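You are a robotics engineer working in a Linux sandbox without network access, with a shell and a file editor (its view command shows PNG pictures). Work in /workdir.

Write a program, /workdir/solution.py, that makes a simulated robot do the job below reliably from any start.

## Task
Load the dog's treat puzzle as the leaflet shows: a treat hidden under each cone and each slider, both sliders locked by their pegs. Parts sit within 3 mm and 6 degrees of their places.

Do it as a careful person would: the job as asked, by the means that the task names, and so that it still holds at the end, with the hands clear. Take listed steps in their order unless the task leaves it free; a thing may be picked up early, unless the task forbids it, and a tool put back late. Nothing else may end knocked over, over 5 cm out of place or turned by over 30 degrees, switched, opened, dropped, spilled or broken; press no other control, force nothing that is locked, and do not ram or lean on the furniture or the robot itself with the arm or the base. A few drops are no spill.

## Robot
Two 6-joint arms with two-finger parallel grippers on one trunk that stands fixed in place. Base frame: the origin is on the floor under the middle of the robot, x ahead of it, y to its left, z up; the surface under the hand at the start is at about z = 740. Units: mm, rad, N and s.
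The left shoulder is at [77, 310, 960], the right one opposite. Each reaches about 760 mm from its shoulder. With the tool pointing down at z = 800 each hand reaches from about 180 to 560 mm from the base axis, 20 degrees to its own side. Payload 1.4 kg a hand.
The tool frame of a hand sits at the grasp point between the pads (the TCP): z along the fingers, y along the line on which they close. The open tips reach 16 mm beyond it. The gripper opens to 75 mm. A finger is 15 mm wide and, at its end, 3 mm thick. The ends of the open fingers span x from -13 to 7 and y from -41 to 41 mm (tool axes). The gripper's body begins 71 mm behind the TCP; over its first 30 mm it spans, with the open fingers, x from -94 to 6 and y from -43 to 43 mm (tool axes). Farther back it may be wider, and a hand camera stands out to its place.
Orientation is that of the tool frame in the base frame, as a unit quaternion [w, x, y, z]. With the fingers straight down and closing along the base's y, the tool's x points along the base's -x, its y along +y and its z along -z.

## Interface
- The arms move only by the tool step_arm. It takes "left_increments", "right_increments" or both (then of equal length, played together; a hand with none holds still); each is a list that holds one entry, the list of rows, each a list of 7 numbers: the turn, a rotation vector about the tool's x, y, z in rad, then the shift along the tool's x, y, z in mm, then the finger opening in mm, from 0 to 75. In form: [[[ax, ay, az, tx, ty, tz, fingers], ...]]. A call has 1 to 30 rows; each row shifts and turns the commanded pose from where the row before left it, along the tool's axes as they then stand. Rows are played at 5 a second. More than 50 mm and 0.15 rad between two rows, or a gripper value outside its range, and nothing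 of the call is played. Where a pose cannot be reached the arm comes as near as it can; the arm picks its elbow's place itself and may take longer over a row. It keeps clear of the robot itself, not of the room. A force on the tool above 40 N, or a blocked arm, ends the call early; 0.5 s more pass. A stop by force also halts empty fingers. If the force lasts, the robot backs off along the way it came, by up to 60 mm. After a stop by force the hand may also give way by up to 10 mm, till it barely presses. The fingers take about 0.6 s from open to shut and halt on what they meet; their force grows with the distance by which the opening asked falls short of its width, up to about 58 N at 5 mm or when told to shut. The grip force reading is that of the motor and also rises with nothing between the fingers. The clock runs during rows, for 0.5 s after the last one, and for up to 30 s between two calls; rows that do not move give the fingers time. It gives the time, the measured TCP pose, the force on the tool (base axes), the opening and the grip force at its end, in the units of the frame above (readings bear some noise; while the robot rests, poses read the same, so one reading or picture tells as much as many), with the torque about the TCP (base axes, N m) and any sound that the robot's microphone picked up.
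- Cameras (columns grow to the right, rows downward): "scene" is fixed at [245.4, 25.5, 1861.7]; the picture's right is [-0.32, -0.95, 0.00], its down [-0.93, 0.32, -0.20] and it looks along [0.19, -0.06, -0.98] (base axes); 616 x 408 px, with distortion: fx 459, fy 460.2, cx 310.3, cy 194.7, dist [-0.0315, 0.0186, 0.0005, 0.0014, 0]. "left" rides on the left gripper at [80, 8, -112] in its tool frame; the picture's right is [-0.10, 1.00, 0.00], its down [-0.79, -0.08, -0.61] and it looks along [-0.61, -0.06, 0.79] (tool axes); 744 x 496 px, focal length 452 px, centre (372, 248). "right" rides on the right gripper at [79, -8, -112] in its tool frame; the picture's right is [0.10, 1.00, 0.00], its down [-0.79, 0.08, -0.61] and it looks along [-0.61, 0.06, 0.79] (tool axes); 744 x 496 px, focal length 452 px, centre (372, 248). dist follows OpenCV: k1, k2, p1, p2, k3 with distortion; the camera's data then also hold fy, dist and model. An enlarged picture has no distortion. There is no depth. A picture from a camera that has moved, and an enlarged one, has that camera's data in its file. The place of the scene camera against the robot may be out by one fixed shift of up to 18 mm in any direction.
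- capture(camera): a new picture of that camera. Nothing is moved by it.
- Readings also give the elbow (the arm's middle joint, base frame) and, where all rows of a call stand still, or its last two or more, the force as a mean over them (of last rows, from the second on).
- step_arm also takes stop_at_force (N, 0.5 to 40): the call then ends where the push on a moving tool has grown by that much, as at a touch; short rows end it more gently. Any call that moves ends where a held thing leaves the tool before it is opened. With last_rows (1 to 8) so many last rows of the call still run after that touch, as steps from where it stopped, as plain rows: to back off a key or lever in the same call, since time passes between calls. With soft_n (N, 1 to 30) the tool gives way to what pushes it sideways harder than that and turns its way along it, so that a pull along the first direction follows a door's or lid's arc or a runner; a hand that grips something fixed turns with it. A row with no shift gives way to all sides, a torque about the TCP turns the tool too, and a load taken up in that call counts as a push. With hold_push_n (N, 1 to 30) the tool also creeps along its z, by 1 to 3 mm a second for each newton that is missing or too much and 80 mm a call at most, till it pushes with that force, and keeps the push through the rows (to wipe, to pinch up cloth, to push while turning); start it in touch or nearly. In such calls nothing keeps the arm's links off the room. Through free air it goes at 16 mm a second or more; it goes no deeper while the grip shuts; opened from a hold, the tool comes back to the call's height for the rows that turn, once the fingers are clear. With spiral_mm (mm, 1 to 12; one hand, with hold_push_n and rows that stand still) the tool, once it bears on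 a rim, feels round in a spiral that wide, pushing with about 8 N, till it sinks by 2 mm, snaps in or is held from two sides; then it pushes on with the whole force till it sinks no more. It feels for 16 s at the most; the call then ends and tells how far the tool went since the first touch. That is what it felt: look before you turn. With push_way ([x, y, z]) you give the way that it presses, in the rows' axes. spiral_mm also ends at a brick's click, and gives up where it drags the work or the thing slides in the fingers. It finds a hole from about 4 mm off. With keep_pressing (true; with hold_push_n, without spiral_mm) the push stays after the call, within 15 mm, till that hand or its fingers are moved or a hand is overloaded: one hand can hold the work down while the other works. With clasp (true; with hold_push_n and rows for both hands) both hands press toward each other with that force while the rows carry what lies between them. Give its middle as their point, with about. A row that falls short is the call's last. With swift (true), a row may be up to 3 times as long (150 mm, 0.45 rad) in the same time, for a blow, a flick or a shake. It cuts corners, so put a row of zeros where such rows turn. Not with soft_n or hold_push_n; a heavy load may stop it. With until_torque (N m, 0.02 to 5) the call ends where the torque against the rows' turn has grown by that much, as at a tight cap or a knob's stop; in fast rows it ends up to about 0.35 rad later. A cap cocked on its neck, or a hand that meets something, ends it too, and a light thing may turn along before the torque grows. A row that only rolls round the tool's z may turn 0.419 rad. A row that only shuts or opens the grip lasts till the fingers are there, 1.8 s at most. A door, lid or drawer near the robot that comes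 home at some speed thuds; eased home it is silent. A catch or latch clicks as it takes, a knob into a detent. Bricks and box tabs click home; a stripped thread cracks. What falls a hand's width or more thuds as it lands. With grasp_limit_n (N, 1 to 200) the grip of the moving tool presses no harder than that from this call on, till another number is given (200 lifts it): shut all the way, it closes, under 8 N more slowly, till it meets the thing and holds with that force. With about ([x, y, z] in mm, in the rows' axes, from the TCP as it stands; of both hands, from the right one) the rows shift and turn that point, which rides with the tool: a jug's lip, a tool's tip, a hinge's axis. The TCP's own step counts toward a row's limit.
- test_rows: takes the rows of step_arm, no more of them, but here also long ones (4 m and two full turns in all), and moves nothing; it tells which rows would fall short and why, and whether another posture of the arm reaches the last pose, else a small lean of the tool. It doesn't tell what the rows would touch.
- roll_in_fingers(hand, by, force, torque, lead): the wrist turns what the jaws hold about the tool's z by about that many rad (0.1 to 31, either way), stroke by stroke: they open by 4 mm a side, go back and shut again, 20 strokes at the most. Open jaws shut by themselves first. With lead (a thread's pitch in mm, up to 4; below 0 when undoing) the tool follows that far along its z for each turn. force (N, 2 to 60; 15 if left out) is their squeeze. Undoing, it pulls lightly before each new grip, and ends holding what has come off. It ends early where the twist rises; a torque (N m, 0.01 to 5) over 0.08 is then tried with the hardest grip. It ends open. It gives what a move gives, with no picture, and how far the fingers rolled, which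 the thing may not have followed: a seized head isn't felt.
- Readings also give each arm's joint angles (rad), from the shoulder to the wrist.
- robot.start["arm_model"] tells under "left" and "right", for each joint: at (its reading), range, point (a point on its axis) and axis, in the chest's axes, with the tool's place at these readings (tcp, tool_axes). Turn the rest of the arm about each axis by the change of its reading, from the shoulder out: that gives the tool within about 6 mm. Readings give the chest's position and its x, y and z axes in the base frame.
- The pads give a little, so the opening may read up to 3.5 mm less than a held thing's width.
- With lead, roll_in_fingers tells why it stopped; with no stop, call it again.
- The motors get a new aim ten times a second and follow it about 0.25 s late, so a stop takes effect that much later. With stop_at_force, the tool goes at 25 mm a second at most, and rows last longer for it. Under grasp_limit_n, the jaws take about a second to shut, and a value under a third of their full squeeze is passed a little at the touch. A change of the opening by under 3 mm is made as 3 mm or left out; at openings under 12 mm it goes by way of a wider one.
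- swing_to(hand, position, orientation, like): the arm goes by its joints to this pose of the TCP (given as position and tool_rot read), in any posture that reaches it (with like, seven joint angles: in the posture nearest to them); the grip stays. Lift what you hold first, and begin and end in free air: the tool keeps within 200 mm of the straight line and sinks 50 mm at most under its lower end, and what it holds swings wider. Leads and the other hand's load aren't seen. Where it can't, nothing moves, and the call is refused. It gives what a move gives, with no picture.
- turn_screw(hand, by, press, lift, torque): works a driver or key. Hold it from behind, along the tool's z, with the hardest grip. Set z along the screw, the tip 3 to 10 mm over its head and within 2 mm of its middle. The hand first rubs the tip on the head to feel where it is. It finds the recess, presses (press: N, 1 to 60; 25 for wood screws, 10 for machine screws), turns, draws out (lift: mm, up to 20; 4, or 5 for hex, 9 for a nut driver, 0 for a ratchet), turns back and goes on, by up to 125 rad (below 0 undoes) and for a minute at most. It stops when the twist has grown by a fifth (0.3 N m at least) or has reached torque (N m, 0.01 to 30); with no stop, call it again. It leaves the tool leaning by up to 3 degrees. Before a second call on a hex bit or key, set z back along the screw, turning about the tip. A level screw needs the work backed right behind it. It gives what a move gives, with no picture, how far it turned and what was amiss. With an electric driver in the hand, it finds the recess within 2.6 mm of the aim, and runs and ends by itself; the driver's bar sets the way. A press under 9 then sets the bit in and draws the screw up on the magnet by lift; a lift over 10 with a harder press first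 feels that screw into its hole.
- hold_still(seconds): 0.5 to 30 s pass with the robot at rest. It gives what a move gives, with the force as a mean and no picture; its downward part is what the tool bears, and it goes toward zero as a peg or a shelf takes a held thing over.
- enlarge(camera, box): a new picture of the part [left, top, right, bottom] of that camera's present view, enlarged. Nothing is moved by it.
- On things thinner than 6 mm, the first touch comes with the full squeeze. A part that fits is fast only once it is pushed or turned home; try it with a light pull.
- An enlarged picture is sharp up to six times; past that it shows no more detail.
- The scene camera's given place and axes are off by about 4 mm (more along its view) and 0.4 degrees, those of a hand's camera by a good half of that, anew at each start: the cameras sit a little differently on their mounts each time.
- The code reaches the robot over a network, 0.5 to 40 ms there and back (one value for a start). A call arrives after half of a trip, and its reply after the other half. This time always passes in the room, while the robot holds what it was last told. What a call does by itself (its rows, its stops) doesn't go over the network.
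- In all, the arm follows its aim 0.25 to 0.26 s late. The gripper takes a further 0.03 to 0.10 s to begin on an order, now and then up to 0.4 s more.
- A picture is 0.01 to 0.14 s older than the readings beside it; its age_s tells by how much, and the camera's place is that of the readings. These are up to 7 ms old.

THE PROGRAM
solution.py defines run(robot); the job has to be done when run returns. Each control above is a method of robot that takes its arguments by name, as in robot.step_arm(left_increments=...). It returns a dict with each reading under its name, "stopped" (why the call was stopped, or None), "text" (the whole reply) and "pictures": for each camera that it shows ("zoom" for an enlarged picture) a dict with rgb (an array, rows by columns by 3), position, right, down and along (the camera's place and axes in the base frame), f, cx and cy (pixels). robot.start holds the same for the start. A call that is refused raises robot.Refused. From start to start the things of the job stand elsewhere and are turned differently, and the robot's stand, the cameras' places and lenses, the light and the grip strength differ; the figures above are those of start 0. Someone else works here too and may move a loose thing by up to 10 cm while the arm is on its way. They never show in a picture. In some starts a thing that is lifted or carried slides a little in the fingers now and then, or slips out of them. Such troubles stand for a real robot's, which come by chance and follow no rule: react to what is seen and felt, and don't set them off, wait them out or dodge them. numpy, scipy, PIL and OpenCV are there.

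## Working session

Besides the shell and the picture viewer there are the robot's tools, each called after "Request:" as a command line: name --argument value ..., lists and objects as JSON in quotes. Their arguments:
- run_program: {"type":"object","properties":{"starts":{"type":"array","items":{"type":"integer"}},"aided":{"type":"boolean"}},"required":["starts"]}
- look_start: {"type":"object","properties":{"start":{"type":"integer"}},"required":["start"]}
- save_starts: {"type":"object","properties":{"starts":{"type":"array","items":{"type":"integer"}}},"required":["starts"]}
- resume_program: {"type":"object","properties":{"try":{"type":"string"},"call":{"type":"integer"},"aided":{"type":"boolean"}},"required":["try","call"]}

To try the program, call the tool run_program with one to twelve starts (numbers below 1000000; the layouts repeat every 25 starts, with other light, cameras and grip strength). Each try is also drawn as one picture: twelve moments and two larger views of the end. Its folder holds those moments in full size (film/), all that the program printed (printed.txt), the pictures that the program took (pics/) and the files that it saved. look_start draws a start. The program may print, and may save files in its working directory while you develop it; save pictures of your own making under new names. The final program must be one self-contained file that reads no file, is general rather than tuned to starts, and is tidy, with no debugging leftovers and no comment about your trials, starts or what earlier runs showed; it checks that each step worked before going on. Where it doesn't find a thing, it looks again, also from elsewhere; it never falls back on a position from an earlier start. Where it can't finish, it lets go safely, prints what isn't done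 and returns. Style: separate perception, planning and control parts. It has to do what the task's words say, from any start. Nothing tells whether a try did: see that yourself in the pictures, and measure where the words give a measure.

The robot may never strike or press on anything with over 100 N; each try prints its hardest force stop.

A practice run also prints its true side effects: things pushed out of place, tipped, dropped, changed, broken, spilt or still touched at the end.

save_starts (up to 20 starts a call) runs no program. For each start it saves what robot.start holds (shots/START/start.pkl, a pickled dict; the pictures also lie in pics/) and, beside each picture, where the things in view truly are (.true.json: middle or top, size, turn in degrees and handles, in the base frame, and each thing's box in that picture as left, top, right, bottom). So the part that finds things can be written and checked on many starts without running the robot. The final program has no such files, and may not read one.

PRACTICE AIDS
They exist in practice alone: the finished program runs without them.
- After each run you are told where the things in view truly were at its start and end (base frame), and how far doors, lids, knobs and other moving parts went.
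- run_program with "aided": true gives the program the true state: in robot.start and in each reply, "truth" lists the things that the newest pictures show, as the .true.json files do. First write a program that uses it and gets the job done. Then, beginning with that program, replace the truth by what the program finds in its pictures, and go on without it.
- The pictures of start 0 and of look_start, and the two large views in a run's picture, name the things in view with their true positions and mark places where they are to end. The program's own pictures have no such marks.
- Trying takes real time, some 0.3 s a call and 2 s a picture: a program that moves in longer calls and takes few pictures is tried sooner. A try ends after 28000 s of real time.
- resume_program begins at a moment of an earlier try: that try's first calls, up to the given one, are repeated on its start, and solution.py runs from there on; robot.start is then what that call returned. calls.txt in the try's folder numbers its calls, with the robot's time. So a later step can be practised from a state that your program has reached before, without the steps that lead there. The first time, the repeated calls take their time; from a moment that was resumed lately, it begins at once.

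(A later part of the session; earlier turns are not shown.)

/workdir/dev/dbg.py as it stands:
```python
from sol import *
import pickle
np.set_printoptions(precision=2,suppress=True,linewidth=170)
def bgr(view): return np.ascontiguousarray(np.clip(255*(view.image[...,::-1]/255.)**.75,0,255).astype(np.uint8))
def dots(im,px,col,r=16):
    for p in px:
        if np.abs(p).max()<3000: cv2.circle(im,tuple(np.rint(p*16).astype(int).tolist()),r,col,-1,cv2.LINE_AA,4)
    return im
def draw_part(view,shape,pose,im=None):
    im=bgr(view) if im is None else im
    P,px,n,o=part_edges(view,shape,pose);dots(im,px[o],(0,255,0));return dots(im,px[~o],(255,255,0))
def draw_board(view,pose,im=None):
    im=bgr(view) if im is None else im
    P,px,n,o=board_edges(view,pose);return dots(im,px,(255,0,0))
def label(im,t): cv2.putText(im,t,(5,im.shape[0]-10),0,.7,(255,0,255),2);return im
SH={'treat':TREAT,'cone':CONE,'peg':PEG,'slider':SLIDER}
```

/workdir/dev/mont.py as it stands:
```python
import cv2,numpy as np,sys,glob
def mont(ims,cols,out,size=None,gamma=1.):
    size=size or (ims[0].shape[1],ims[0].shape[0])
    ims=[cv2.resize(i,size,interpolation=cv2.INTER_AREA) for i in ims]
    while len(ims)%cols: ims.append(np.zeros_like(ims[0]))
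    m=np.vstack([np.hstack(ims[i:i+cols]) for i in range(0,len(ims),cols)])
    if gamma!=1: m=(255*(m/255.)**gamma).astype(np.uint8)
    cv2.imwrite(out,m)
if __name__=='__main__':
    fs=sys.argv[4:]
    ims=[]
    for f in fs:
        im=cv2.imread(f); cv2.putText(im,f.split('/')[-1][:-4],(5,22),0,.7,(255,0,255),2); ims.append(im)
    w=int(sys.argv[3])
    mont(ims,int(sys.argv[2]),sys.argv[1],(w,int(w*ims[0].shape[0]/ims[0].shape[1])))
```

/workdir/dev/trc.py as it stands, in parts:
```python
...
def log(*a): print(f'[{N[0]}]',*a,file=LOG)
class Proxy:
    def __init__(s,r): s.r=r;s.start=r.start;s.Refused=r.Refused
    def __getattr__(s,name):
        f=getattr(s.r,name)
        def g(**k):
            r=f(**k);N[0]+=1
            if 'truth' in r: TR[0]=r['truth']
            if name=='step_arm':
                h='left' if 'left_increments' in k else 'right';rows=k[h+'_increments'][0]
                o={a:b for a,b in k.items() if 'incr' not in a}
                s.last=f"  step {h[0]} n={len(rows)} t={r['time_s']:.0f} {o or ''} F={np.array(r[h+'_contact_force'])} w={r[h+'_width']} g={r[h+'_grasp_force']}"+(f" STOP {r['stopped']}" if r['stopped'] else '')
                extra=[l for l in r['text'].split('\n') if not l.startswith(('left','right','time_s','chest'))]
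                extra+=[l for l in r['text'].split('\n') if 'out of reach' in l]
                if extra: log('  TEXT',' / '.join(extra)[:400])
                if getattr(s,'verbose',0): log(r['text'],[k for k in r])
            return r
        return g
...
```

Request:
run_program --starts '[1,2,3,4,5,6]' --aided true

```text
start 1: the program ran to its end; ended at 1093 s after 838 calls; force stops 0; side effects: none; picture: runs/029_start1/film.png
truly, at the start (base frame, mm): puzzle board middle [450.0, -116.0, 756.0], turned -17.0 degrees; round dog treat middle [422.0, 118.0, 746.0], turned -89.0 degrees; round dog treat middle [307.0, 76.0, 746.0], turned -29.0 degrees; round dog treat middle [365.0, 141.0, 746.0], turned 57.0 degrees; round dog treat middle [472.0, -309.0, 746.0], turned 81.0 degrees; round dog treat middle [383.0, -357.0, 746.0], turned -41.0 degrees; puzzle cone middle [506.0, 87.0, 764.0], turned -71.0 degrees; puzzle cone middle [499.0, 301.0, 764.0], turned 8.0 degrees; puzzle cone middle [593.0, -464.0, 764.0], turned -143.0 degrees; puzzle slider middle [588.0, 137.0, 756.0], turned -147.0 degrees; locking peg middle [560.0, 218.0, 765.0], turned -100.0 degrees; puzzle slider middle [707.0, -344.0, 756.0], turned -98.0 degrees; locking peg middle [670.0, -271.0, 765.0], turned -29.0 degrees
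truly, at the end (base frame, mm): puzzle board middle [450.0, -116.0, 756.0], turned -17.0 degrees; round dog treat middle [436.0, -164.0, 754.0], turned -45.0 degrees; round dog treat middle [525.0, -192.0, 754.0], turned 65.0 degrees; puzzle cone middle [436.0, -164.0, 786.0], turned -38.0 degrees; puzzle cone middle [345.0, -137.0, 786.0], turned -47.0 degrees; puzzle cone middle [527.0, -191.0, 786.0], turned -160.0 degrees; puzzle slider middle [419.0, -54.0, 778.0], turned 163.0 degrees; locking peg middle [378.0, -43.0, 773.0], turned -117.0 degrees; puzzle slider middle [510.0, -82.0, 778.0], turned -18.0 degrees; locking peg middle [551.0, -94.0, 773.0], turned -46.0 degrees

start 2: the program ran to its end; ended at 344 s after 264 calls; force stops 0; side effects: none; picture: runs/029_start2/film.png
truly, at the start (base frame, mm): puzzle board middle [425.0, -155.0, 756.0], turned -1.0 degrees; round dog treat middle [342.0, -10.0, 746.0], turned -68.0 degrees; round dog treat middle [384.0, 99.0, 746.0], turned 17.0 degrees; round dog treat middle [465.0, 214.0, 746.0], turned -79.0 degrees; round dog treat middle [286.0, -310.0, 746.0], turned -41.0 degrees; round dog treat middle [496.0, -354.0, 746.0], turned -54.0 degrees; puzzle cone middle [485.0, 19.0, 764.0], turned 107.0 degrees; puzzle cone middle [641.0, 115.0, 764.0], turned 65.0 degrees; puzzle cone middle [460.0, -495.0, 764.0], turned 33.0 degrees; puzzle slider middle [718.0, 44.0, 756.0], turned 4.0 degrees; locking peg middle [727.0, 179.0, 765.0], turned -6.0 degrees; puzzle slider middle [646.0, -369.0, 756.0], turned -48.0 degrees; locking peg middle [552.0, -317.0, 765.0], turned -88.0 degrees
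truly, at the end (base frame, mm): puzzle board middle [425.0, -155.0, 756.0], turned -1.0 degrees; round dog treat middle [342.0, -10.0, 746.0], turned -68.0 degrees; round dog treat middle [423.0, -205.0, 754.0], turned 15.0 degrees; round dog treat middle [378.0, -103.0, 754.0], turned -150.0 degrees; round dog treat middle [330.0, -202.0, 754.0], turned -41.0 degrees; round dog treat middle [474.0, -105.0, 754.0], turned -7.0 degrees; puzzle cone middle [485.0, 19.0, 764.0], turned 107.0 degrees; puzzle cone middle [641.0, 115.0, 764.0], turned 65.0 degrees; puzzle cone middle [460.0, -495.0, 764.0], turned 33.0 degrees; puzzle slider middle [718.0, 44.0, 756.0], turned 4.0 degrees; locking peg middle [727.0, 179.0, 765.0], turned -6.0 degrees; puzzle slider middle [646.0, -369.0, 756.0], turned -48.0 degrees; locking peg middle [552.0, -317.0, 765.0], turned -88.0 degrees
Looking again: no loose treat is to be seen.
Looking again: no loose treat is to be seen.
Looking again: no loose treat is to be seen.
Looking again: no loose treat is to be seen.
Looking again: no loose treat is to be seen.
Looking again: no loose treat is to be seen.

start 3: the program ran to its end; ended at 1179 s after 851 calls; force stops 0; side effects: none; picture: runs/029_start3/film.png
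truly, at the start (base frame, mm): puzzle board middle [483.0, -124.0, 756.0], turned -4.0 degrees; round dog treat middle [369.0, 65.0, 746.0], turned 120.0 degrees; round dog treat middle [374.0, 185.0, 746.0], turned -31.0 degrees; round dog treat middle [464.0, -269.0, 746.0], turned -84.0 degrees; round dog treat middle [471.0, -451.0, 746.0], turned 40.0 degrees; puzzle cone middle [536.0, 105.0, 764.0], turned -41.0 degrees; puzzle cone middle [591.0, 253.0, 764.0], turned -149.0 degrees; puzzle cone middle [448.0, -331.0, 764.0], turned -84.0 degrees; puzzle slider middle [639.0, 85.0, 756.0], turned 3.0 degrees; locking peg middle [555.0, 326.0, 765.0], turned 126.0 degrees; puzzle slider middle [678.0, -317.0, 756.0], turned 148.0 degrees; locking peg middle [698.0, -222.0, 765.0], turned -170.0 degrees
truly, at the end (base frame, mm): puzzle board middle [483.0, -124.0, 756.0], turned -4.0 degrees; round dog treat middle [479.0, -175.0, 754.0], turned 119.0 degrees; round dog treat middle [437.0, -73.0, 754.0], turned -45.0 degrees; round dog treat middle [574.0, -180.0, 754.0], turned -157.0 degrees; round dog treat middle [384.0, -168.0, 754.0], turned 36.0 degrees; puzzle cone middle [536.0, 105.0, 764.0], turned -41.0 degrees; puzzle cone middle [591.0, 253.0, 764.0], turned -149.0 degrees; puzzle cone middle [448.0, -331.0, 764.0], turned -84.0 degrees; puzzle slider middle [376.0, -67.0, 778.0], turned -2.0 degrees; locking peg middle [555.0, 326.0, 765.0], turned 126.0 degrees; puzzle slider middle [534.0, -78.0, 778.0], turned 175.0 degrees; locking peg middle [698.0, -222.0, 765.0], turned -170.0 degrees
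Looking again: the board is not where it should be.
Looking again: the board is not where it should be.
Looking again: the board is not where it should be.
Looking again: the board is not where it should be.
Looking again: the board is not where it should be.
Looking again: the board is not where it should be.

start 4: the program ran to its end; ended at 94 s after 62 calls; force stops 0; side effects: none; picture: runs/029_start4/film.png
truly, at the start (base frame, mm): puzzle board middle [500.0, -183.0, 756.0], turned 175.0 degrees; round dog treat middle [332.0, -33.0, 746.0], turned 88.0 degrees; round dog treat middle [368.0, 47.0, 746.0], turned 174.0 degrees; round dog treat middle [402.0, 227.0, 746.0], turned 110.0 degrees; round dog treat middle [492.0, -354.0, 746.0], turned -71.0 degrees; round dog treat middle [369.0, -443.0, 746.0], turned 9.0 degrees; puzzle cone middle [495.0, 6.0, 764.0], turned -89.0 degrees; puzzle cone middle [615.0, 169.0, 764.0], turned -97.0 degrees; puzzle cone middle [552.0, -574.0, 764.0], turned -116.0 degrees; puzzle slider middle [668.0, 46.0, 756.0], turned 144.0 degrees; locking peg middle [565.0, 100.0, 765.0], turned 9.0 degrees; puzzle slider middle [692.0, -447.0, 756.0], turned -180.0 degrees; locking peg middle [559.0, -391.0, 765.0], turned -18.0 degrees
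truly, at the end (base frame, mm): puzzle board middle [500.0, -183.0, 756.0], turned 175.0 degrees; round dog treat middle [332.0, -33.0, 746.0], turned 88.0 degrees; round dog treat middle [368.0, 47.0, 746.0], turned 174.0 degrees; round dog treat middle [402.0, 227.0, 746.0], turned 110.0 degrees; round dog treat middle [492.0, -354.0, 746.0], turned -71.0 degrees; round dog treat middle [369.0, -443.0, 746.0], turned 9.0 degrees; puzzle cone middle [495.0, 6.0, 764.0], turned -89.0 degrees; puzzle cone middle [615.0, 169.0, 764.0], turned -97.0 degrees; puzzle cone middle [552.0, -574.0, 764.0], turned -116.0 degrees; puzzle slider middle [668.0, 46.0, 756.0], turned 144.0 degrees; locking peg middle [565.0, 100.0, 765.0], turned 9.0 degrees; puzzle slider middle [692.0, -447.0, 756.0], turned -180.0 degrees; locking peg middle [559.0, -391.0, 765.0], turned -18.0 degrees
Looking again: the board is not where it should be.
Looking again: the board is not where it should be.
Looking again: the board is not where it should be.
Looking again: the board is not where it should be.
Looking again: the board is not where it should be.
Looking again: the board is not where it should be.

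start 5: the program ran to its end; ended at 745 s after 584 calls; force stops 0; side effects: none; picture: runs/029_start5/film.png
truly, at the start (base frame, mm): puzzle board middle [419.0, -113.0, 756.0], turned -176.0 degrees; round dog treat middle [347.0, 39.0, 746.0], turned 175.0 degrees; round dog treat middle [431.0, 172.0, 746.0], turned -67.0 degrees; round dog treat middle [477.0, 260.0, 746.0], turned 112.0 degrees; round dog treat middle [352.0, -269.0, 746.0], turned -36.0 degrees; round dog treat middle [470.0, -485.0, 746.0], turned 19.0 degrees; puzzle cone middle [499.0, 123.0, 764.0], turned 133.0 degrees; puzzle cone middle [597.0, 276.0, 764.0], turned -53.0 degrees; puzzle cone middle [634.0, -461.0, 764.0], turned 125.0 degrees; puzzle slider middle [607.0, 109.0, 756.0], turned 84.0 degrees; locking peg middle [706.0, 203.0, 765.0], turned -96.0 degrees; puzzle slider middle [434.0, -274.0, 756.0], turned -16.0 degrees; locking peg middle [594.0, -303.0, 765.0], turned -28.0 degrees
truly, at the end (base frame, mm): puzzle board middle [419.0, -113.0, 756.0], turned -176.0 degrees; round dog treat middle [510.0, -57.0, 754.0], turned 42.0 degrees; puzzle cone middle [320.0, -69.0, 786.0], turned 17.0 degrees; puzzle cone middle [416.0, -62.0, 786.0], turned -148.0 degrees; puzzle cone middle [510.0, -57.0, 786.0], turned 118.0 degrees; puzzle slider middle [375.0, -166.0, 778.0], turned 4.0 degrees; locking peg middle [333.0, -169.0, 773.0], turned -112.0 degrees; puzzle slider middle [470.0, -160.0, 778.0], turned 5.0 degrees; locking peg middle [513.0, -157.0, 773.0], turned -13.0 degrees
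Looking again: the treat is not where it should be.

start 6: the program ran to its end; ended at 511 s after 327 calls; force stops 0; side effects: none; picture: runs/029_start6/film.png
truly, at the start (base frame, mm): puzzle board middle [434.0, -164.0, 756.0], turned 155.0 degrees; round dog treat middle [311.0, 63.0, 746.0], turned -94.0 degrees; round dog treat middle [200.0, 61.0, 746.0], turned 158.0 degrees; round dog treat middle [363.0, 208.0, 746.0], turned -177.0 degrees; round dog treat middle [426.0, -365.0, 746.0], turned -74.0 degrees; round dog treat middle [484.0, -492.0, 746.0], turned 159.0 degrees; puzzle cone middle [466.0, 64.0, 764.0], turned 102.0 degrees; puzzle cone middle [459.0, 175.0, 764.0], turned 106.0 degrees; puzzle cone middle [600.0, -481.0, 764.0], turned 129.0 degrees; puzzle slider middle [612.0, 57.0, 756.0], turned -55.0 degrees; locking peg middle [609.0, 220.0, 765.0], turned 76.0 degrees; puzzle slider middle [604.0, -381.0, 756.0], turned 73.0 degrees; locking peg middle [502.0, -371.0, 765.0], turned -171.0 degrees; flower block middle [365.0, 815.0, 749.0], turned -90.0 degrees
truly, at the end (base frame, mm): puzzle board middle [434.0, -164.0, 756.0], turned 155.0 degrees; round dog treat middle [457.0, -230.0, 754.0], turned -39.0 degrees; round dog treat middle [200.0, 61.0, 746.0], turned 158.0 degrees; round dog treat middle [367.0, -78.0, 754.0], turned 39.0 degrees; round dog treat middle [454.0, -118.0, 754.0], turned -129.0 degrees; round dog treat middle [542.0, -158.0, 754.0], turned 164.0 degrees; puzzle cone middle [466.0, 64.0, 764.0], turned 102.0 degrees; puzzle cone middle [459.0, 175.0, 764.0], turned 106.0 degrees; puzzle cone middle [600.0, -481.0, 764.0], turned 129.0 degrees; puzzle slider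 middle [612.0, 57.0, 756.0], turned -55.0 degrees; locking peg middle [609.0, 220.0, 765.0], turned 76.0 degrees; puzzle slider middle [604.0, -381.0, 756.0], turned 73.0 degrees; locking peg middle [502.0, -371.0, 765.0], turned -171.0 degrees
Looking again: the treat is not where it should be.
Looking again: the treat is not where it should be.
Looking again: the treat is not where it should be.
Looking again: the treat is not where it should be.
Looking again: the treat is not where it should be.
Looking again: the treat is not where it should be.
Looking again: the treat is not where it should be.
```

```bash
cd /workdir/runs && for s in 1 2 3 4 5 6; do echo == $s; grep -E "SURVEY|SETBACK|TRANSFER|STROKING|SLIDING|TEXT|TILTED|STOP" 029_start$s/log.txt | cut -c1-230 | grep -v SURVEY | head -60; done
```

```text
== 1
[35] TRANSFER ('right', 'treat', array([317.9 ,  70.67, 740.  ]), 'tilt', 10, 'treat under cone 2', np.float64(0.72))
[65] TRANSFER ('right', 'treat', array([ 484.92, -316.06,  740.  ]), 'tilt', 10, 'treat under cone 3', np.float64(0.72))
[96] TRANSFER ('right', 'treat', array([ 396.14, -366.38,  740.  ]), 'tilt', 10, 'treat under cone 1', np.float64(0.72))
[129] TRANSFER ('left', 'treat', array([432.81, 113.37, 740.  ]), 'tilt', 15, 'treat under slider 1', np.float64(0.74))
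[165] TRANSFER ('right', 'treat', array([375.04, 136.54, 740.  ]), 'tilt', 20, 'treat under slider 2', np.float64(0.78))
[210] STROKING treat under slider 2 right 17 -0.0
[280] STROKING treat under slider 2 right 17 -0.0
[350] STROKING treat under slider 2 right 17 -0.0
[420] STROKING treat under slider 2 right 17 -0.0
[490] TRANSFER ('left', 'slider', array([597.22, 132.19, 740.  ]), 'tilt', 25, 'slider 1', np.float64(0.11))
[542] TRANSFER ('right', 'slider', array([ 718.84, -349.76,  740.  ]), 'tilt', 50, 'slider 2', np.float64(0.54))
[592] TRANSFER ('left', 'peg', array([568.83, 213.23, 740.  ]), 'tilt', 20, 'peg behind slider 1', np.float64(0.17))
[642] TRANSFER ('right', 'peg', array([ 682.65, -279.35,  740.  ]), 'tilt', 40, 'peg behind slider 2', np.float64(0.38))
[684] TRANSFER ('left', 'cone', array([507.54, 295.73, 740.  ]), 'tilt', 20, 'cone 1', np.float64(0.01))
[732] TRANSFER ('right', 'cone', array([ 605.29, -471.53,  740.  ]), 'tilt', 25, 'cone 3', np.float64(0.05))
[785] TRANSFER ('right', 'cone', array([516.62,  80.77, 740.  ]), 'tilt', 35, 'cone 2', np.float64(0.16))
== 2
[34] TRANSFER ('right', 'treat', array([ 490.52, -344.19,  740.  ]), 'tilt', 10, 'treat under slider 2', np.float64(0.73))
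[78] STROKING treat under slider 2 right 17 -0.0
[117] TRANSFER ('right', 'treat', array([378.58, 108.22, 740.  ]), 'tilt', 15, 'treat under cone 2', np.float64(0.74))
[163] TRANSFER ('left', 'treat', array([460.73, 222.57, 740.  ]), 'tilt', 20, 'treat under slider 1', np.float64(0.78))
[194] TRANSFER ('right', 'treat', array([ 280.91, -300.02,  740.  ]), 'tilt', -5, 'treat under cone 1', np.float64(1.16))
[224] SETBACK no loose treat is to be seen
[232] SETBACK no loose treat is to be seen
[240] SETBACK no loose treat is to be seen
[248] SETBACK no loose treat is to be seen
[256] SETBACK no loose treat is to be seen
[264] SETBACK no loose treat is to be seen
== 3
[34] TRANSFER ('right', 'treat', array([ 463.48, -451.18,  740.  ]), 'tilt', 10, 'treat under cone 1', np.float64(0.72))
[64] TRANSFER ('right', 'treat', array([361.12,  65.07, 740.  ]), 'tilt', 10, 'treat under cone 2', np.float64(0.72))
[94] TRANSFER ('right', 'treat', array([ 457.14, -267.51,  740.  ]), 'tilt', 15, 'treat under cone 3', np.float64(0.78))
[128] TRANSFER ('left', 'treat', array([482.6 , 253.35, 740.  ]), 'tilt', 20, 'treat under slider 1', np.float64(0.81))
[173] STROKING treat under slider 1 right 17 -0.0
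[243] STROKING treat under slider 1 right 17 -0.0
[313] TRANSFER ('right', 'treat', array([364.81, 184.54, 740.  ]), 'tilt', 25, 'treat under slider 2', np.float64(0.94))
[362] STROKING treat under slider 2 right 17 10.0
[433] STROKING treat under slider 2 right 17 10.0
[504] STROKING treat under slider 2 right 17 10.0
[575] STROKING treat under slider 2 right 17 10.0
[646] TRANSFER ('right', 'slider', array([ 670.85, -316.25,  740.  ]), 'tilt', 35, 'slider 2', np.float64(0.24))
[714] SLIDING slider 2 right 20 70.0
[742] TRANSFER ('left', 'slider', array([631.46,  85.37, 740.  ]), 'tilt', 40, 'slider 1', np.float64(0.31))
[754] SETBACK the board is not where it should be
[765]   TILTED [('slider', [398.0, 308.0, 843.0], 22)]
[770] SETBACK the board is not where it should be
[781]   TILTED [('slider', [398.0, 308.0, 842.0], 22)]
[786] SETBACK the board is not where it should be
[797]   TILTED [('slider', [400.0, 308.0, 842.0], 22)]
[802] SETBACK the board is not where it should be
[813]   TILTED [('slider', [398.0, 307.0, 843.0], 22)]
[818] SETBACK the board is not where it should be
[829]   TILTED [('slider', [399.0, 307.0, 842.0], 22)]
[848] SETBACK the board is not where it should be
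== 4
[11] SETBACK the board is not where it should be
[21] SETBACK the board is not where it should be
[31] SETBACK the board is not where it should be
[41] SETBACK the board is not where it should be
[51] SETBACK the board is not where it should be
[61] SETBACK the board is not where it should be
== 5
[34] TRANSFER ('left', 'treat', array([479.97, 257.07, 740.  ]), 'tilt', 10, 'treat under cone 3', np.float64(0.72))
[39] SETBACK the treat is not where it should be
[44] TRANSFER ('right', 'treat', array([349.95,  36.43, 740.  ]), 'tilt', 10, 'treat under slider 1', np.float64(0.72))
[88] TRANSFER ('left', 'treat', array([504.2 , 302.57, 740.  ]), 'tilt', 10, 'treat under cone 3', np.float64(0.72))
[118] TRANSFER ('left', 'treat', array([434.23, 170.16, 740.  ]), 'tilt', 15, 'treat under cone 2', np.float64(0.73))
[151] STROKING treat under cone 2 left 17 90.0
[177] TRANSFER ('right', 'treat', array([ 471.49, -488.64,  740.  ]), 'tilt', 15, 'treat under cone 1', np.float64(0.73))
[212] TRANSFER ('right', 'treat', array([ 354.83, -272.63,  740.  ]), 'tilt', 5, 'treat under slider 2', np.float64(0.78))
[245] TRANSFER ('right', 'slider', array([ 435.82, -277.65,  740.  ]), 'tilt', 15, 'slider 1', np.float64(0.07))
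[307] TRANSFER ('left', 'slider', array([610.03, 106.28, 740.  ]), 'tilt', 30, 'slider 2', np.float64(0.17))
[356] TRANSFER ('right', 'peg', array([ 595.71, -306.53,  740.  ]), 'tilt', 20, 'peg behind slider 1', np.float64(0.31))
[394] TRANSFER ('left', 'peg', array([709.36, 199.6 , 740.  ]), 'tilt', 50, 'peg behind slider 2', np.float64(0.76))
[445] TRANSFER ('left', 'cone', array([501.22, 120.05, 740.  ]), 'tilt', 15, 'cone 3', np.float64(0.0))
[486] TRANSFER ('left', 'cone', array([600.08, 273.09, 740.  ]), 'tilt', 20, 'cone 2', np.float64(0.03))
[538] TRANSFER ('right', 'cone', array([ 636.46, -464.13,  740.  ]), 'tilt', 35, 'cone 1', np.float64(0.16))
== 6
[34] TRANSFER ('right', 'treat', array([ 481.86, -481.56,  740.  ]), 'tilt', 10, 'treat under slider 1', np.float64(0.72))
[36] SETBACK the treat is not where it should be
[41] TRANSFER ('right', 'treat', array([ 426.34, -355.42,  740.  ]), 'tilt', 10, 'treat under cone 2', np.float64(0.72))
[69] TRANSFER ('right', 'treat', array([312.84,  74.5 , 740.  ]), 'tilt', 10, 'treat under slider 1', np.float64(0.72))
[114] STROKING treat under slider 1 right 17 170.0
[146] TRANSFER ('left', 'treat', array([364.77, 218.3 , 740.  ]), 'tilt', 15, 'treat under cone 3', np.float64(0.74))
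[178] TRANSFER ('right', 'treat', array([ 546.7 , -540.48,  740.  ]), 'tilt', 25, 'treat under cone 1', np.float64(0.86))
[215] STROKING treat under cone 1 right 17 180.0
[257] TRANSFER ('right', 'treat', array([201.33,  72.22, 740.  ]), 'tilt', -5, 'treat under slider 2', np.float64(0.97))
[260] SETBACK the treat is not where it should be
[270] TRANSFER ('right', 'treat', array([201.33,  72.22, 740.  ]), 'tilt', -5, 'treat under slider 2', np.float64(0.97))
[273] SETBACK the treat is not where it should be
[283] TRANSFER ('right', 'treat', array([201.33,  72.22, 740.  ]), 'tilt', -5, 'treat under slider 2', np.float64(0.97))
[286] SETBACK the treat is not where it should be
[296] TRANSFER ('right', 'treat', array([201.33,  72.22, 740.  ]), 'tilt', -5, 'treat under slider 2', np.float64(0.97))
[299] SETBACK the treat is not where it should be
[309] TRANSFER ('right', 'treat', array([201.33,  72.22, 740.  ]), 'tilt', -5, 'treat under slider 2', np.float64(0.97))
[312] SETBACK the treat is not where it should be
[322] TRANSFER ('right', 'treat', array([201.33,  72.22, 740.  ]), 'tilt', -5, 'treat under slider 2', np.float64(0.97))
[325] SETBACK the treat is not where it should be
```

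```bash
cd /workdir/runs && head -40 029_start4/log.txt | cut -c1-220; ls 029_start4/d | head -30
```

```text
[1] time_s: 2.1
left_position: [276.9, 425.1, 999.6]
left_tool_rot: [0.0, -0.257, 0.966, -0.002]
left_contact_force: [0.8, -0.7, 0.3]
left_wrist_torque: [0.0, -0.01, 0.02]
left_width: 75.0
left_grasp_force: 0.0
left_joint angles: [-0.524, 0.087, 0.0, 1.658, 1.398, 1.567, -0.003]
left_elbow: [97.0, 320.9, 1223.1]
right_position: [233.8, -490.4, 998.4]
right_tool_rot: [-0.002, 0.002, 1.0, -0.005]
right_contact_force: [-0.8, 0.4, 0.0]
right_wrist_torque: [0.01, 0.03, -0.04]
right_width: 75.0
right_grasp_force: 0.1
right_joint angles: [-0.712, 0.063, 0.0, 1.689, 1.386, 1.581, -0.71]
right_elbow: [88.0, -324.1, 1223.0]
left joints allow a turn about the tool's z of: [2.094, -2.094]
chest position: [-0.0, -0.2, 960.0]
chest axes: [[1.0, 0.0, 0.0], [0.0, 1.0, 0.0], [0.0, 0.0, 1.0]] ['stopped', 'text', 'time_s', 'left_position', 'left_tool_rot', 'left_contact_force', 'left_wrist_torque', 'left_width', 'left_grasp_force', 'left_joint ang
[1]   step l n=8 t=2  F=[ 0.8 -0.7  0.3] w=75.0 g=0.0 lag [ 0.39  0.1  -0.4 ] q [30.  5. 95. 80.  0.  0.]
[2] time_s: 6.7
left_position: [276.9, 425.1, 999.7]
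left_tool_rot: [0.0, -0.257, 0.966, -0.002]
left_contact_force: [0.3, -0.4, 0.5]
left_wrist_torque: [-0.02, -0.01, -0.02]
left_width: 75.0
left_grasp_force: 0.1
left_joint angles: [-0.524, 0.087, 0.0, 1.658, 1.398, 1.567, -0.003]
left_elbow: [97.0, 320.9, 1223.1]
right_position: [61.0, -549.8, 998.9]
right_tool_rot: [0.001, 0.706, 0.708, -0.002]
right_contact_force: [1.1, 0.8, -0.3]
right_wrist_torque: [0.04, -0.03, -0.02]
right_width: 75.0
right_grasp_force: 0.0
right_joint angles: [-1.566, 0.08, 0.0, 1.665, 1.393, 1.573, 0.002]
right_elbow: [60.1, -340.7, 1223.0]
right joints allow a turn about the tool's z of: [2.094, -2.094]
chest position: [-0.0, -0.2, 960.0]
0006_scene.jpg
0006_scene.pkl
0009_tips.jpg
0009_tips.pkl
0011_board.jpg
0011_board.pkl
0016_scene.jpg
0016_scene.pkl
0019_tips.jpg
0019_tips.pkl
0021_board.jpg
0021_board.pkl
0026_scene.jpg
0026_scene.pkl
0029_tips.jpg
0029_tips.pkl
0031_board.jpg
0031_board.pkl
0036_scene.jpg
0036_scene.pkl
0039_tips.jpg
0039_tips.pkl
0041_board.jpg
0041_board.pkl
0046_scene.jpg
0046_scene.pkl
0049_tips.jpg
0049_tips.pkl
0051_board.jpg
0051_board.pkl
```

```bash
cd /workdir/dev && sed -i 's/^class Proxy:/class Proxy:\n    verbose=0/' trc.py && cd ../runs && for s in 1 2 3 4 5 6; do grep -E "^\[[0-9]+\] " 029_start$s/log.txt | grep -v "time_s" > /tmp/l && mv /tmp/l 029_start$s/log.txt; done; head -20 029_start4/log.txt | cut -c1-220; python3 ../dev/mont.py /tmp/m.png 2 900 029_start4/d/0006_scene.jpg 029_start4/d/0011_board.jpg 029_start2/d/0224_scene.jpg 029_start3/d/0754_board.jpg; sed -n '/^\[257\]/,/^\[261\]/p' 029_start6/log.txt | cut -c1-220; ls 029_start6/pics | sed -n 200,230p
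```

```text
[1]   step l n=8 t=2  F=[ 0.8 -0.7  0.3] w=75.0 g=0.0 lag [ 0.39  0.1  -0.4 ] q [30.  5. 95. 80.  0.  0.]
[2]   step r n=20 t=7  F=[ 1.1  0.8 -0.3] w=75.0 g=0.0 lag [ 1.   0.2 -1.1] q [-90.   5.  95.  80.   0.   0.]
[6] SURVEY board [ 496.38 -171.2 ] 175.2 [('t', 398, 238), ('t', 365, 58), ('t', 329, -22), ('t', 367, -433), ('t', 491, -343), ('s', 665, 58), ('s', 691, -433), ('p', 562, 112), ('p', 559, -380), ('c', 612, 182), ('c', 
[6]   TRUTH board [500.0, -183.0, 756.0] 175.0 
[7]   step l n=14 t=11  F=[-1.2  0.2  0.3] w=75.0 g=0.1 lag [-1.4  0.3  0.6] q [-10.  15. 106.  59.  -0.   1.]
[9]  tips [-3.73 -1.15  4.5 ]
[10]   step l n=20 t=16  F=[-0.4 -0.9 -0.6] w=75.0 g=0.1 lag [-0.58  1.85 -1.5 ] q [-47.  47.  60.  74.  -0.   0.]
[11]  fit board 44/123 [-0.69 -0.48 -1.09 -1.65 -0.06  3.  ]
[11] SETBACK the board is not where it should be
[12]   step l n=23 t=21  F=[ 0.  -0.1 -0.7] w=75.0 g=0.0 lag [-0.31 -0.2   0.1 ] q [30.  5. 95. 80.  0.  0.]
[16] SURVEY board [ 496.5  -171.26] 175.2 [('t', 399, 239), ('t', 365, 59), ('t', 330, -22), ('t', 368, -433), ('t', 491, -343), ('s', 665, 57), ('s', 692, -434), ('p', 562, 112), ('p', 559, -381), ('c', 491, 18), ('c', 
[16]   TRUTH board [500.0, -183.0, 756.0] 175.0 
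[17]   step l n=14 t=26  F=[ 0.3 -0.7  0.2] w=75.0 g=0.0 lag [ 0.  -0.8 -0.2] q [-10.  15. 106.  59.   0.   1.]
[19]  tips [-0.08 -0.11  0.12]
[20]   step l n=20 t=30  F=[-0.1 -0.3  0.3] w=75.0 g=0.0 lag [ 2.   -0.07 -0.4 ] q [-47.  47.  59.  74.  -0.   0.]
[21]  fit board 54/131 [ 0.82 -1.19 -1.12  3.89 -6.13 -6.96]
[21] SETBACK the board is not where it should be
[22]   step l n=23 t=36  F=[0.6 0.6 0.5] w=75.0 g=0.1 lag [ 0.29 -1.8   0.5 ] q [30.  5. 95. 80. -0. -0.]
[26] SURVEY board [ 496.47 -171.27] 175.2 [('t', 399, 239), ('t', 365, 59), ('t', 330, -22), ('t', 368, -433), ('t', 491, -343), ('s', 665, 57), ('s', 692, -434), ('p', 562, 112), ('p', 559, -381), ('c', 491, 18), ('c', 
[26]   TRUTH board [500.0, -183.0, 756.0] 175.0 
[257]  fit board 261/268 [ 0.06 -0.05 -0.01  0.03  0.25  0.  ]
[257]  seated scene treat 163/176 score 162 cov 1.00 [-96.09 -49.95   8.3 ] -0.0
[257] SURVEY board [ 433.95 -154.14] 155.0 [('t', 201, 72), ('s', 603, -371), ('s', 615, 67), ('p', 502, -362), ('p', 612, 230), ('c', 600, -471), ('c', 469, 75), ('c', 462, 186)] placed t[ 0.3 -0.1] t[-0.8  0.5] t[ 1.7 
[257]   TRUTH board [434.0, -164.0, 756.0] 155.0 treat [-48.7  50.1  14. ] t0; treat [ 97.1 -49.6  14. ] t0; treat [  1.3 -50.1  14. ] t0; treat [-95.3 -51.1  14. ] t0
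[257] TRANSFER ('right', 'treat', array([201.33,  72.22, 740.  ]), 'tilt', -5, 'treat under slider 2', np.float64(0.97))
[257] PICK
[259]   step r n=18 t=380  F=[0.3 0.1 0.7] w=47.7 g=0.0 lag [-0.17  0.04  1.28] q [62. 42. 89. 51. -3. 59.]
[260]  slide [ 20.42 -19.94  11.76] 0.0
[260] SETBACK the treat is not where it should be
[262]   step r n=11 t=389  F=[ 0.3 -1.2  0.1] w=47.7 g=0.1 lag [-1.83  1.07 -1.13] q [-90.   7.  93.  79.   2.  -3.]
[267]  fit board 342/350 [ 0.08 -0.06  0.02  0.21  0.2   0.  ]
[267]  seated scene treat 167/177 score 163 cov 1.00 [  0.29 -50.11   8.3 ] 0.0
[268]  fit board 335/345 [ 0.06  0.01  0.05 -0.01  0.13 -0.  ]
[268]  seated scene treat 169/176 score 168 cov 1.00 [-48.78  50.49   8.3 ] -0.0
[269]  fit board 280/286 [ 0.01 -0.02 -0.    0.42  0.15  0.01]
[269]  seated scene treat 168/177 score 168 cov 1.00 [ 96.71 -50.02   8.3 ] 0.0
[270]  fit board 263/269 [ 0.06 -0.05 -0.02  0.03  0.25  0.  ]
[270]  seated scene treat 163/176 score 162 cov 1.00 [-96.09 -49.96   8.3 ] -0.0
[270] SURVEY board [ 433.95 -154.14] 155.0 [('t', 201, 72), ('s', 603, -371), ('s', 615, 67), ('p', 502, -362), ('p', 612, 230), ('c', 600, -471), ('c', 469, 75), ('c', 462, 186)] placed t[ 0.3 -0.1] t[-0.8  0.5] t[ 1.7 
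[270]   TRUTH board [434.0, -164.0, 756.0] 155.0 treat [-48.7  50.1  14. ] t0; treat [ 97.1 -49.6  14. ] t0; treat [  1.3 -50.1  14. ] t0; treat [-95.3 -51.1  14. ] t0
[270] TRANSFER ('right', 'treat', array([201.33,  72.22, 740.  ]), 'tilt', -5, 'treat under slider 2', np.float64(0.97))
[270] PICK
[272]   step r n=18 t=404  F=[ 0.1  1.  -0.3] w=47.7 g=0.0 lag [1.13 0.14 1.98] q [62. 41. 89. 51. -3. 59.]
[273]  slide [ 20.4  -20.    11.63] 0.0
[273] SETBACK the treat is not where it should be
[275]   step r n=11 t=414  F=[ 0.8  0.6 -0.7] w=47.7 g=0.0 lag [ 0.77  0.47 -1.13] q [-90.   8.  93.  79.   2.  -3.]
[280]  fit board 343/350 [ 0.08 -0.06  0.01  0.21  0.2   0.  ]
[280]  seated scene treat 168/177 score 163 cov 1.00 [  0.29 -50.11   8.3 ] 0.0
[281]  fit board 335/345 [ 0.06  0.01  0.05 -0.01  0.13 -0.  ]
[281]  seated scene treat 169/176 score 168 cov 1.00 [-48.78  50.49   8.3 ] -0.0
[282]  fit board 280/286 [ 0.   -0.01 -0.    0.42  0.15  0.01]
[282]  seated scene treat 168/177 score 167 cov 1.00 [ 96.71 -50.02   8.3 ] 0.0
[283]  fit board 263/269 [ 0.06 -0.05 -0.02  0.02  0.25  0.  ]
[283]  seated scene treat 162/176 score 162 cov 1.00 [-96.09 -49.95   8.3 ] -0.0
[283] SURVEY board [ 433.96 -154.14] 155.0 [('t', 201, 72), ('s', 603, -371), ('s', 615, 67), ('p', 502, -362), ('p', 612, 230), ('c', 600, -471), ('c', 469, 75), ('c', 462, 186)] placed t[ 0.3 -0.1] t[-0.8  0.5] t[ 1.7 
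[283]   TRUTH board [434.0, -164.0, 756.0] 155.0 treat [-48.7  50.1  14. ] t0; treat [ 97.1 -49.6  14. ] t0; treat [  1.3 -50.1  14. ] t0; treat [-95.3 -51.1  14. ] t0
[283] TRANSFER ('right', 'treat', array([201.33,  72.22, 740.  ]), 'tilt', -5, 'treat under slider 2', np.float64(0.97))
[283] PICK
[285]   step r n=18 t=429  F=[-0.6  0.   0.6] w=47.7 g=0.1 lag [-0.67 -1.96  1.38] q [62. 41. 90. 51. -3. 59.]
[286]  slide [16.2  23.52 11.89] 0.0
[286] SETBACK the treat is not where it should be
[288]   step r n=11 t=438  F=[ 0.7 -1.9  0.5] w=47.7 g=0.2 lag [-0.33  0.77 -2.03] q [-90.   7.  93.  79.   1.  -3.]
[293]  fit board 341/349 [ 0.08 -0.06  0.02  0.21  0.2   0.  ]
[293]  seated scene treat 167/177 score 162 cov 1.00 [  0.28 -50.11   8.3 ] 0.0
[294]  fit board 335/345 [ 0.06  0.01  0.05 -0.01  0.13 -0.  ]
[294]  seated scene treat 169/176 score 168 cov 1.00 [-48.79  50.49   8.3 ] -0.0
[295]  fit board 280/286 [ 0.01 -0.02 -0.    0.42  0.15  0.01]
[295]  seated scene treat 164/177 score 164 cov 1.00 [ 96.71 -50.02   8.3 ] 0.0
[296]  fit board 263/270 [ 0.06 -0.05 -0.01  0.03  0.24  0.  ]
[296]  seated scene treat 162/176 score 162 cov 1.00 [-96.1  -49.96   8.3 ] -0.0
[296] SURVEY board [ 433.95 -154.14] 155.0 [('t', 201, 72), ('s', 603, -371), ('s', 615, 67), ('p', 502, -362), ('p', 612, 230), ('c', 600, -471), ('c', 469, 75), ('c', 462, 186)] placed t[ 0.3 -0.1] t[-0.8  0.5] t[ 1.7 
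[296]   TRUTH board [434.0, -164.0, 756.0] 155.0 treat [-48.7  50.1  14. ] t0; treat [ 97.1 -49.6  14. ] t0; treat [  1.3 -50.1  14. ] t0; treat [-95.3 -51.1  14. ] t0
[296] TRANSFER ('right', 'treat', array([201.33,  72.22, 740.  ]), 'tilt', -5, 'treat under slider 2', np.float64(0.97))
[296] PICK
[298]   step r n=18 t=453  F=[-0.2 -0.3  0.4] w=47.7 g=0.0 lag [ 0.53 -1.26  1.18] q [62. 41. 89. 51. -3. 59.]
[299]  slide [16.08 23.43 11.89] 0.0
[299] SETBACK the treat is not where it should be
[301]   step r n=11 t=462  F=[ 0.5 -0.2 -0.1] w=47.7 g=0.0 lag [ 0.47  0.07 -1.43] q [-90.   8.  93.  79.   2.  -3.]
[306]  fit board 340/348 [ 0.08 -0.06  0.01  0.21  0.2   0.  ]
[306]  seated scene treat 163/177 score 160 cov 1.00 [  0.28 -50.11   8.3 ] -0.0
[307]  fit board 335/345 [ 0.06  0.01  0.05 -0.01  0.13 -0.  ]
[307]  seated scene treat 169/176 score 168 cov 1.00 [-48.78  50.49   8.3 ] -0.0
[308]  fit board 279/285 [ 0.01 -0.01 -0.    0.42  0.15  0.01]
[308]  seated scene treat 165/177 score 165 cov 1.00 [ 96.71 -50.02   8.3 ] 0.0
[309]  fit board 264/270 [ 0.06 -0.05 -0.02  0.03  0.24  0.  ]
[309]  seated scene treat 162/176 score 162 cov 1.00 [-96.1  -49.96   8.3 ] -0.0
[309] SURVEY board [ 433.95 -154.14] 155.0 [('t', 201, 72), ('s', 603, -371), ('s', 615, 67), ('p', 502, -362), ('p', 612, 230), ('c', 600, -471), ('c', 469, 75), ('c', 462, 186)] placed t[ 0.3 -0.1] t[-0.8  0.5] t[ 1.7 
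[309]   TRUTH board [434.0, -164.0, 756.0] 155.0 treat [-48.7  50.1  14. ] t0; treat [ 97.1 -49.6  14. ] t0; treat [  1.3 -50.1  14. ] t0; treat [-95.3 -51.1  14. ] t0
[309] TRANSFER ('right', 'treat', array([201.33,  72.22, 740.  ]), 'tilt', -5, 'treat under slider 2', np.float64(0.97))
[309] PICK
[311]   step r n=18 t=477  F=[ 0.2  0.6 -0.3] w=47.7 g=0.1 lag [0.53 1.04 0.98] q [62. 42. 88. 52. -3. 59.]
[312]  slide [ 20.38 -19.88  11.68] 0.0
[312] SETBACK the treat is not where it should be
[314]   step r n=11 t=486  F=[ 1.4  0.3 -0.8] w=47.7 g=0.1 lag [-0.23 -0.33 -2.03] q [-90.   8.  93.  79.   1.  -3.]
[319]  fit board 341/349 [ 0.08 -0.06  0.02  0.22  0.19  0.  ]
[319]  seated scene treat 168/177 score 164 cov 1.00 [  0.29 -50.11   8.3 ] 0.0
[320]  fit board 334/344 [ 0.06  0.01  0.05 -0.01  0.13 -0.  ]
[320]  seated scene treat 169/176 score 168 cov 1.00 [-48.78  50.49   8.3 ] -0.0
[321]  fit board 280/286 [ 0.01 -0.02 -0.    0.43  0.15  0.01]
[321]  seated scene treat 169/177 score 168 cov 1.00 [ 96.71 -50.02   8.3 ] 0.0
[322]  fit board 263/269 [ 0.06 -0.05 -0.02  0.03  0.24  0.  ]
[322]  seated scene treat 162/176 score 162 cov 1.00 [-96.1  -49.96   8.3 ] -0.0
[322] SURVEY board [ 433.95 -154.14] 155.0 [('t', 201, 72), ('s', 603, -371), ('s', 615, 67), ('p', 502, -362), ('p', 612, 230), ('c', 600, -471), ('c', 469, 75), ('c', 462, 186)] placed t[ 0.3 -0.1] t[-0.8  0.5] t[ 1.7 
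[322]   TRUTH board [434.0, -164.0, 756.0] 155.0 treat [-48.7  50.1  14. ] t0; treat [ 97.1 -49.6  14. ] t0; treat [  1.3 -50.1  14. ] t0; treat [-95.3 -51.1  14. ] t0
[322] TRANSFER ('right', 'treat', array([201.33,  72.22, 740.  ]), 'tilt', -5, 'treat under slider 2', np.float64(0.97))
[322] PICK
[324]   step r n=18 t=502  F=[-0.5 -1.2 -0.3] w=47.7 g=0.0 lag [-2.17 -0.66 -0.92] q [62. 42. 89. 51. -3. 59.]
[325]  slide [15.99 23.48 11.8 ] 0.0
[325] SETBACK the treat is not where it should be
[327]   step r n=11 t=511  F=[ 0.3 -0.2 -0.6] w=47.7 g=0.0 lag [-1.53 -0.53 -2.03] q [-90.   8.  93.  79.   2.  -3.]
192_left.png
193_zoom.json
193_zoom.png
198_zoom.json
198_zoom.png
199_zoom.json
199_zoom.png
200_zoom.json
200_zoom.png
201_zoom.json
201_zoom.png
202_zoom.json
202_zoom.png
203_zoom.json
203_zoom.png
204_zoom.json
204_zoom.png
206_right.json
206_right.png
207_zoom.json
207_zoom.png
209_zoom.json
209_zoom.png
212_zoom.json
212_zoom.png
215_zoom.json
215_zoom.png
217_right.json
217_right.png
218_zoom.json
218_zoom.png[ WARN:0@0.027] global loadsave.cpp:275 findDecoder imread_('029_start2/d/0224_scene.jpg'): can't open/read file: check file path/integrity
Traceback (most recent call last):
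  File "/workdir/runs/../dev/mont.py", line 15, in <module>
    mont(ims,int(sys.argv[2]),sys.argv[1],(w,int(w*ims[0].shape[0]/ims[0].shape[1])))
    ~~~~^^^^^^^^^^^^^^^^^^^^^^^^^^^^^^^^^^^^^^^^^^^^^^^^^^^^^^^^^^^^^^^^^^^^^^^^^^^^^
  File "/workdir/runs/../dev/mont.py", line 4, in mont
    ims=[cv2.resize(i,size,interpolation=cv2.INTER_AREA) for i in ims]
         ~~~~~~~~~~^^^^^^^^^^^^^^^^^^^^^^^^^^^^^^^^^^^^^
cv2.error: OpenCV(4.12.0) /io/opencv/modules/imgproc/src/resize.cpp:4208: error: (-215:Assertion failed) !ssize.empty() in function 'resize'
```

View /tmp/m.png

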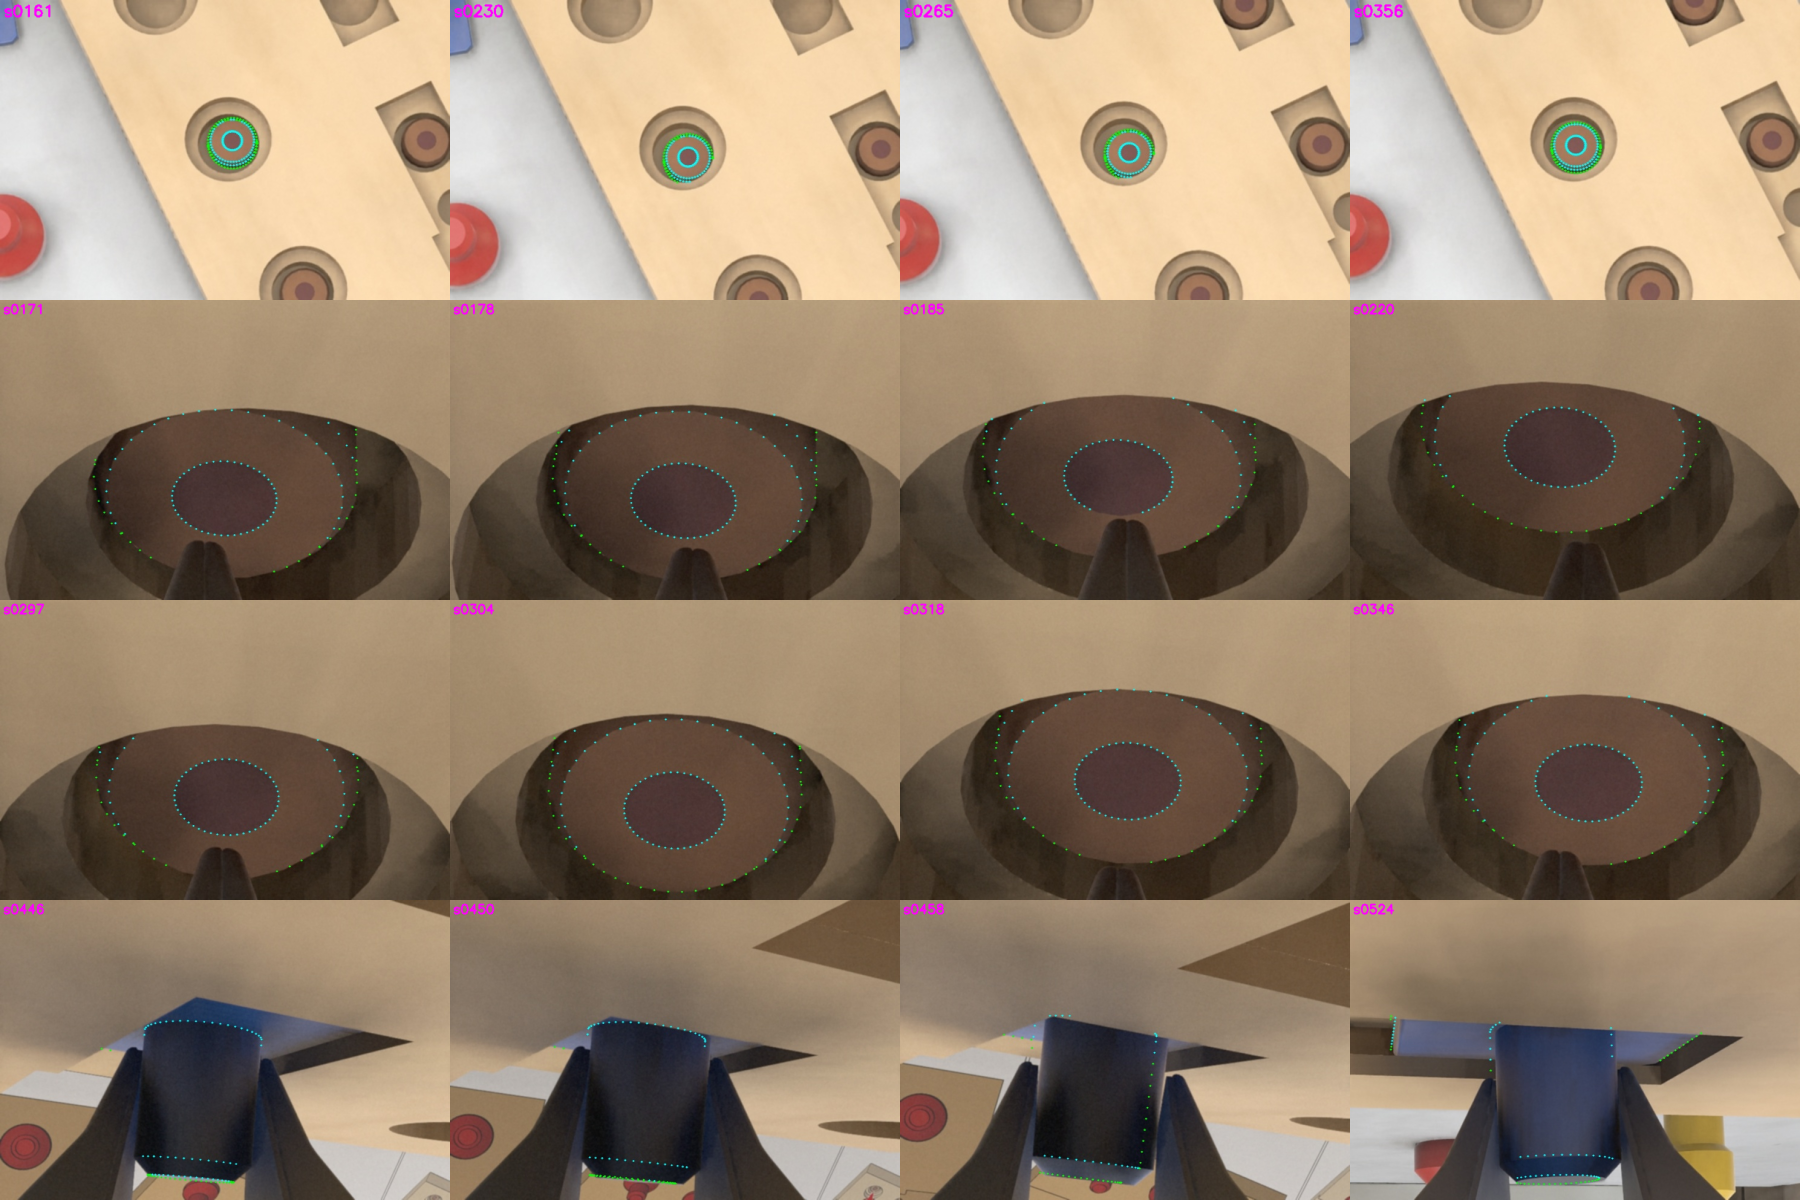

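```bash
cd /workdir/runs && python3 ../dev/mont.py /tmp/m.png 3 660 029_start4/d/0006_scene.jpg 029_start4/d/0011_board.jpg $(ls 029_start2/d/022*_scene.jpg | head -1) 029_start3/d/0754_board.jpg 029_start6/pics/260_right.png $(ls 029_start6/d/025*_scene.jpg|head -1)
```

```text
[ WARN:0@0.024] global loadsave.cpp:275 findDecoder imread_('029_start6/pics/260_right.png'): can't open/read file: check file path/integrity
Traceback (most recent call last):
  File "/workdir/runs/../dev/mont.py", line 15, in <module>
    mont(ims,int(sys.argv[2]),sys.argv[1],(w,int(w*ims[0].shape[0]/ims[0].shape[1])))
    ~~~~^^^^^^^^^^^^^^^^^^^^^^^^^^^^^^^^^^^^^^^^^^^^^^^^^^^^^^^^^^^^^^^^^^^^^^^^^^^^^
  File "/workdir/runs/../dev/mont.py", line 4, in mont
    ims=[cv2.resize(i,size,interpolation=cv2.INTER_AREA) for i in ims]
         ~~~~~~~~~~^^^^^^^^^^^^^^^^^^^^^^^^^^^^^^^^^^^^^
cv2.error: OpenCV(4.12.0) /io/opencv/modules/imgproc/src/resize.cpp:4208: error: (-215:Assertion failed) !ssize.empty() in function 'resize'
```

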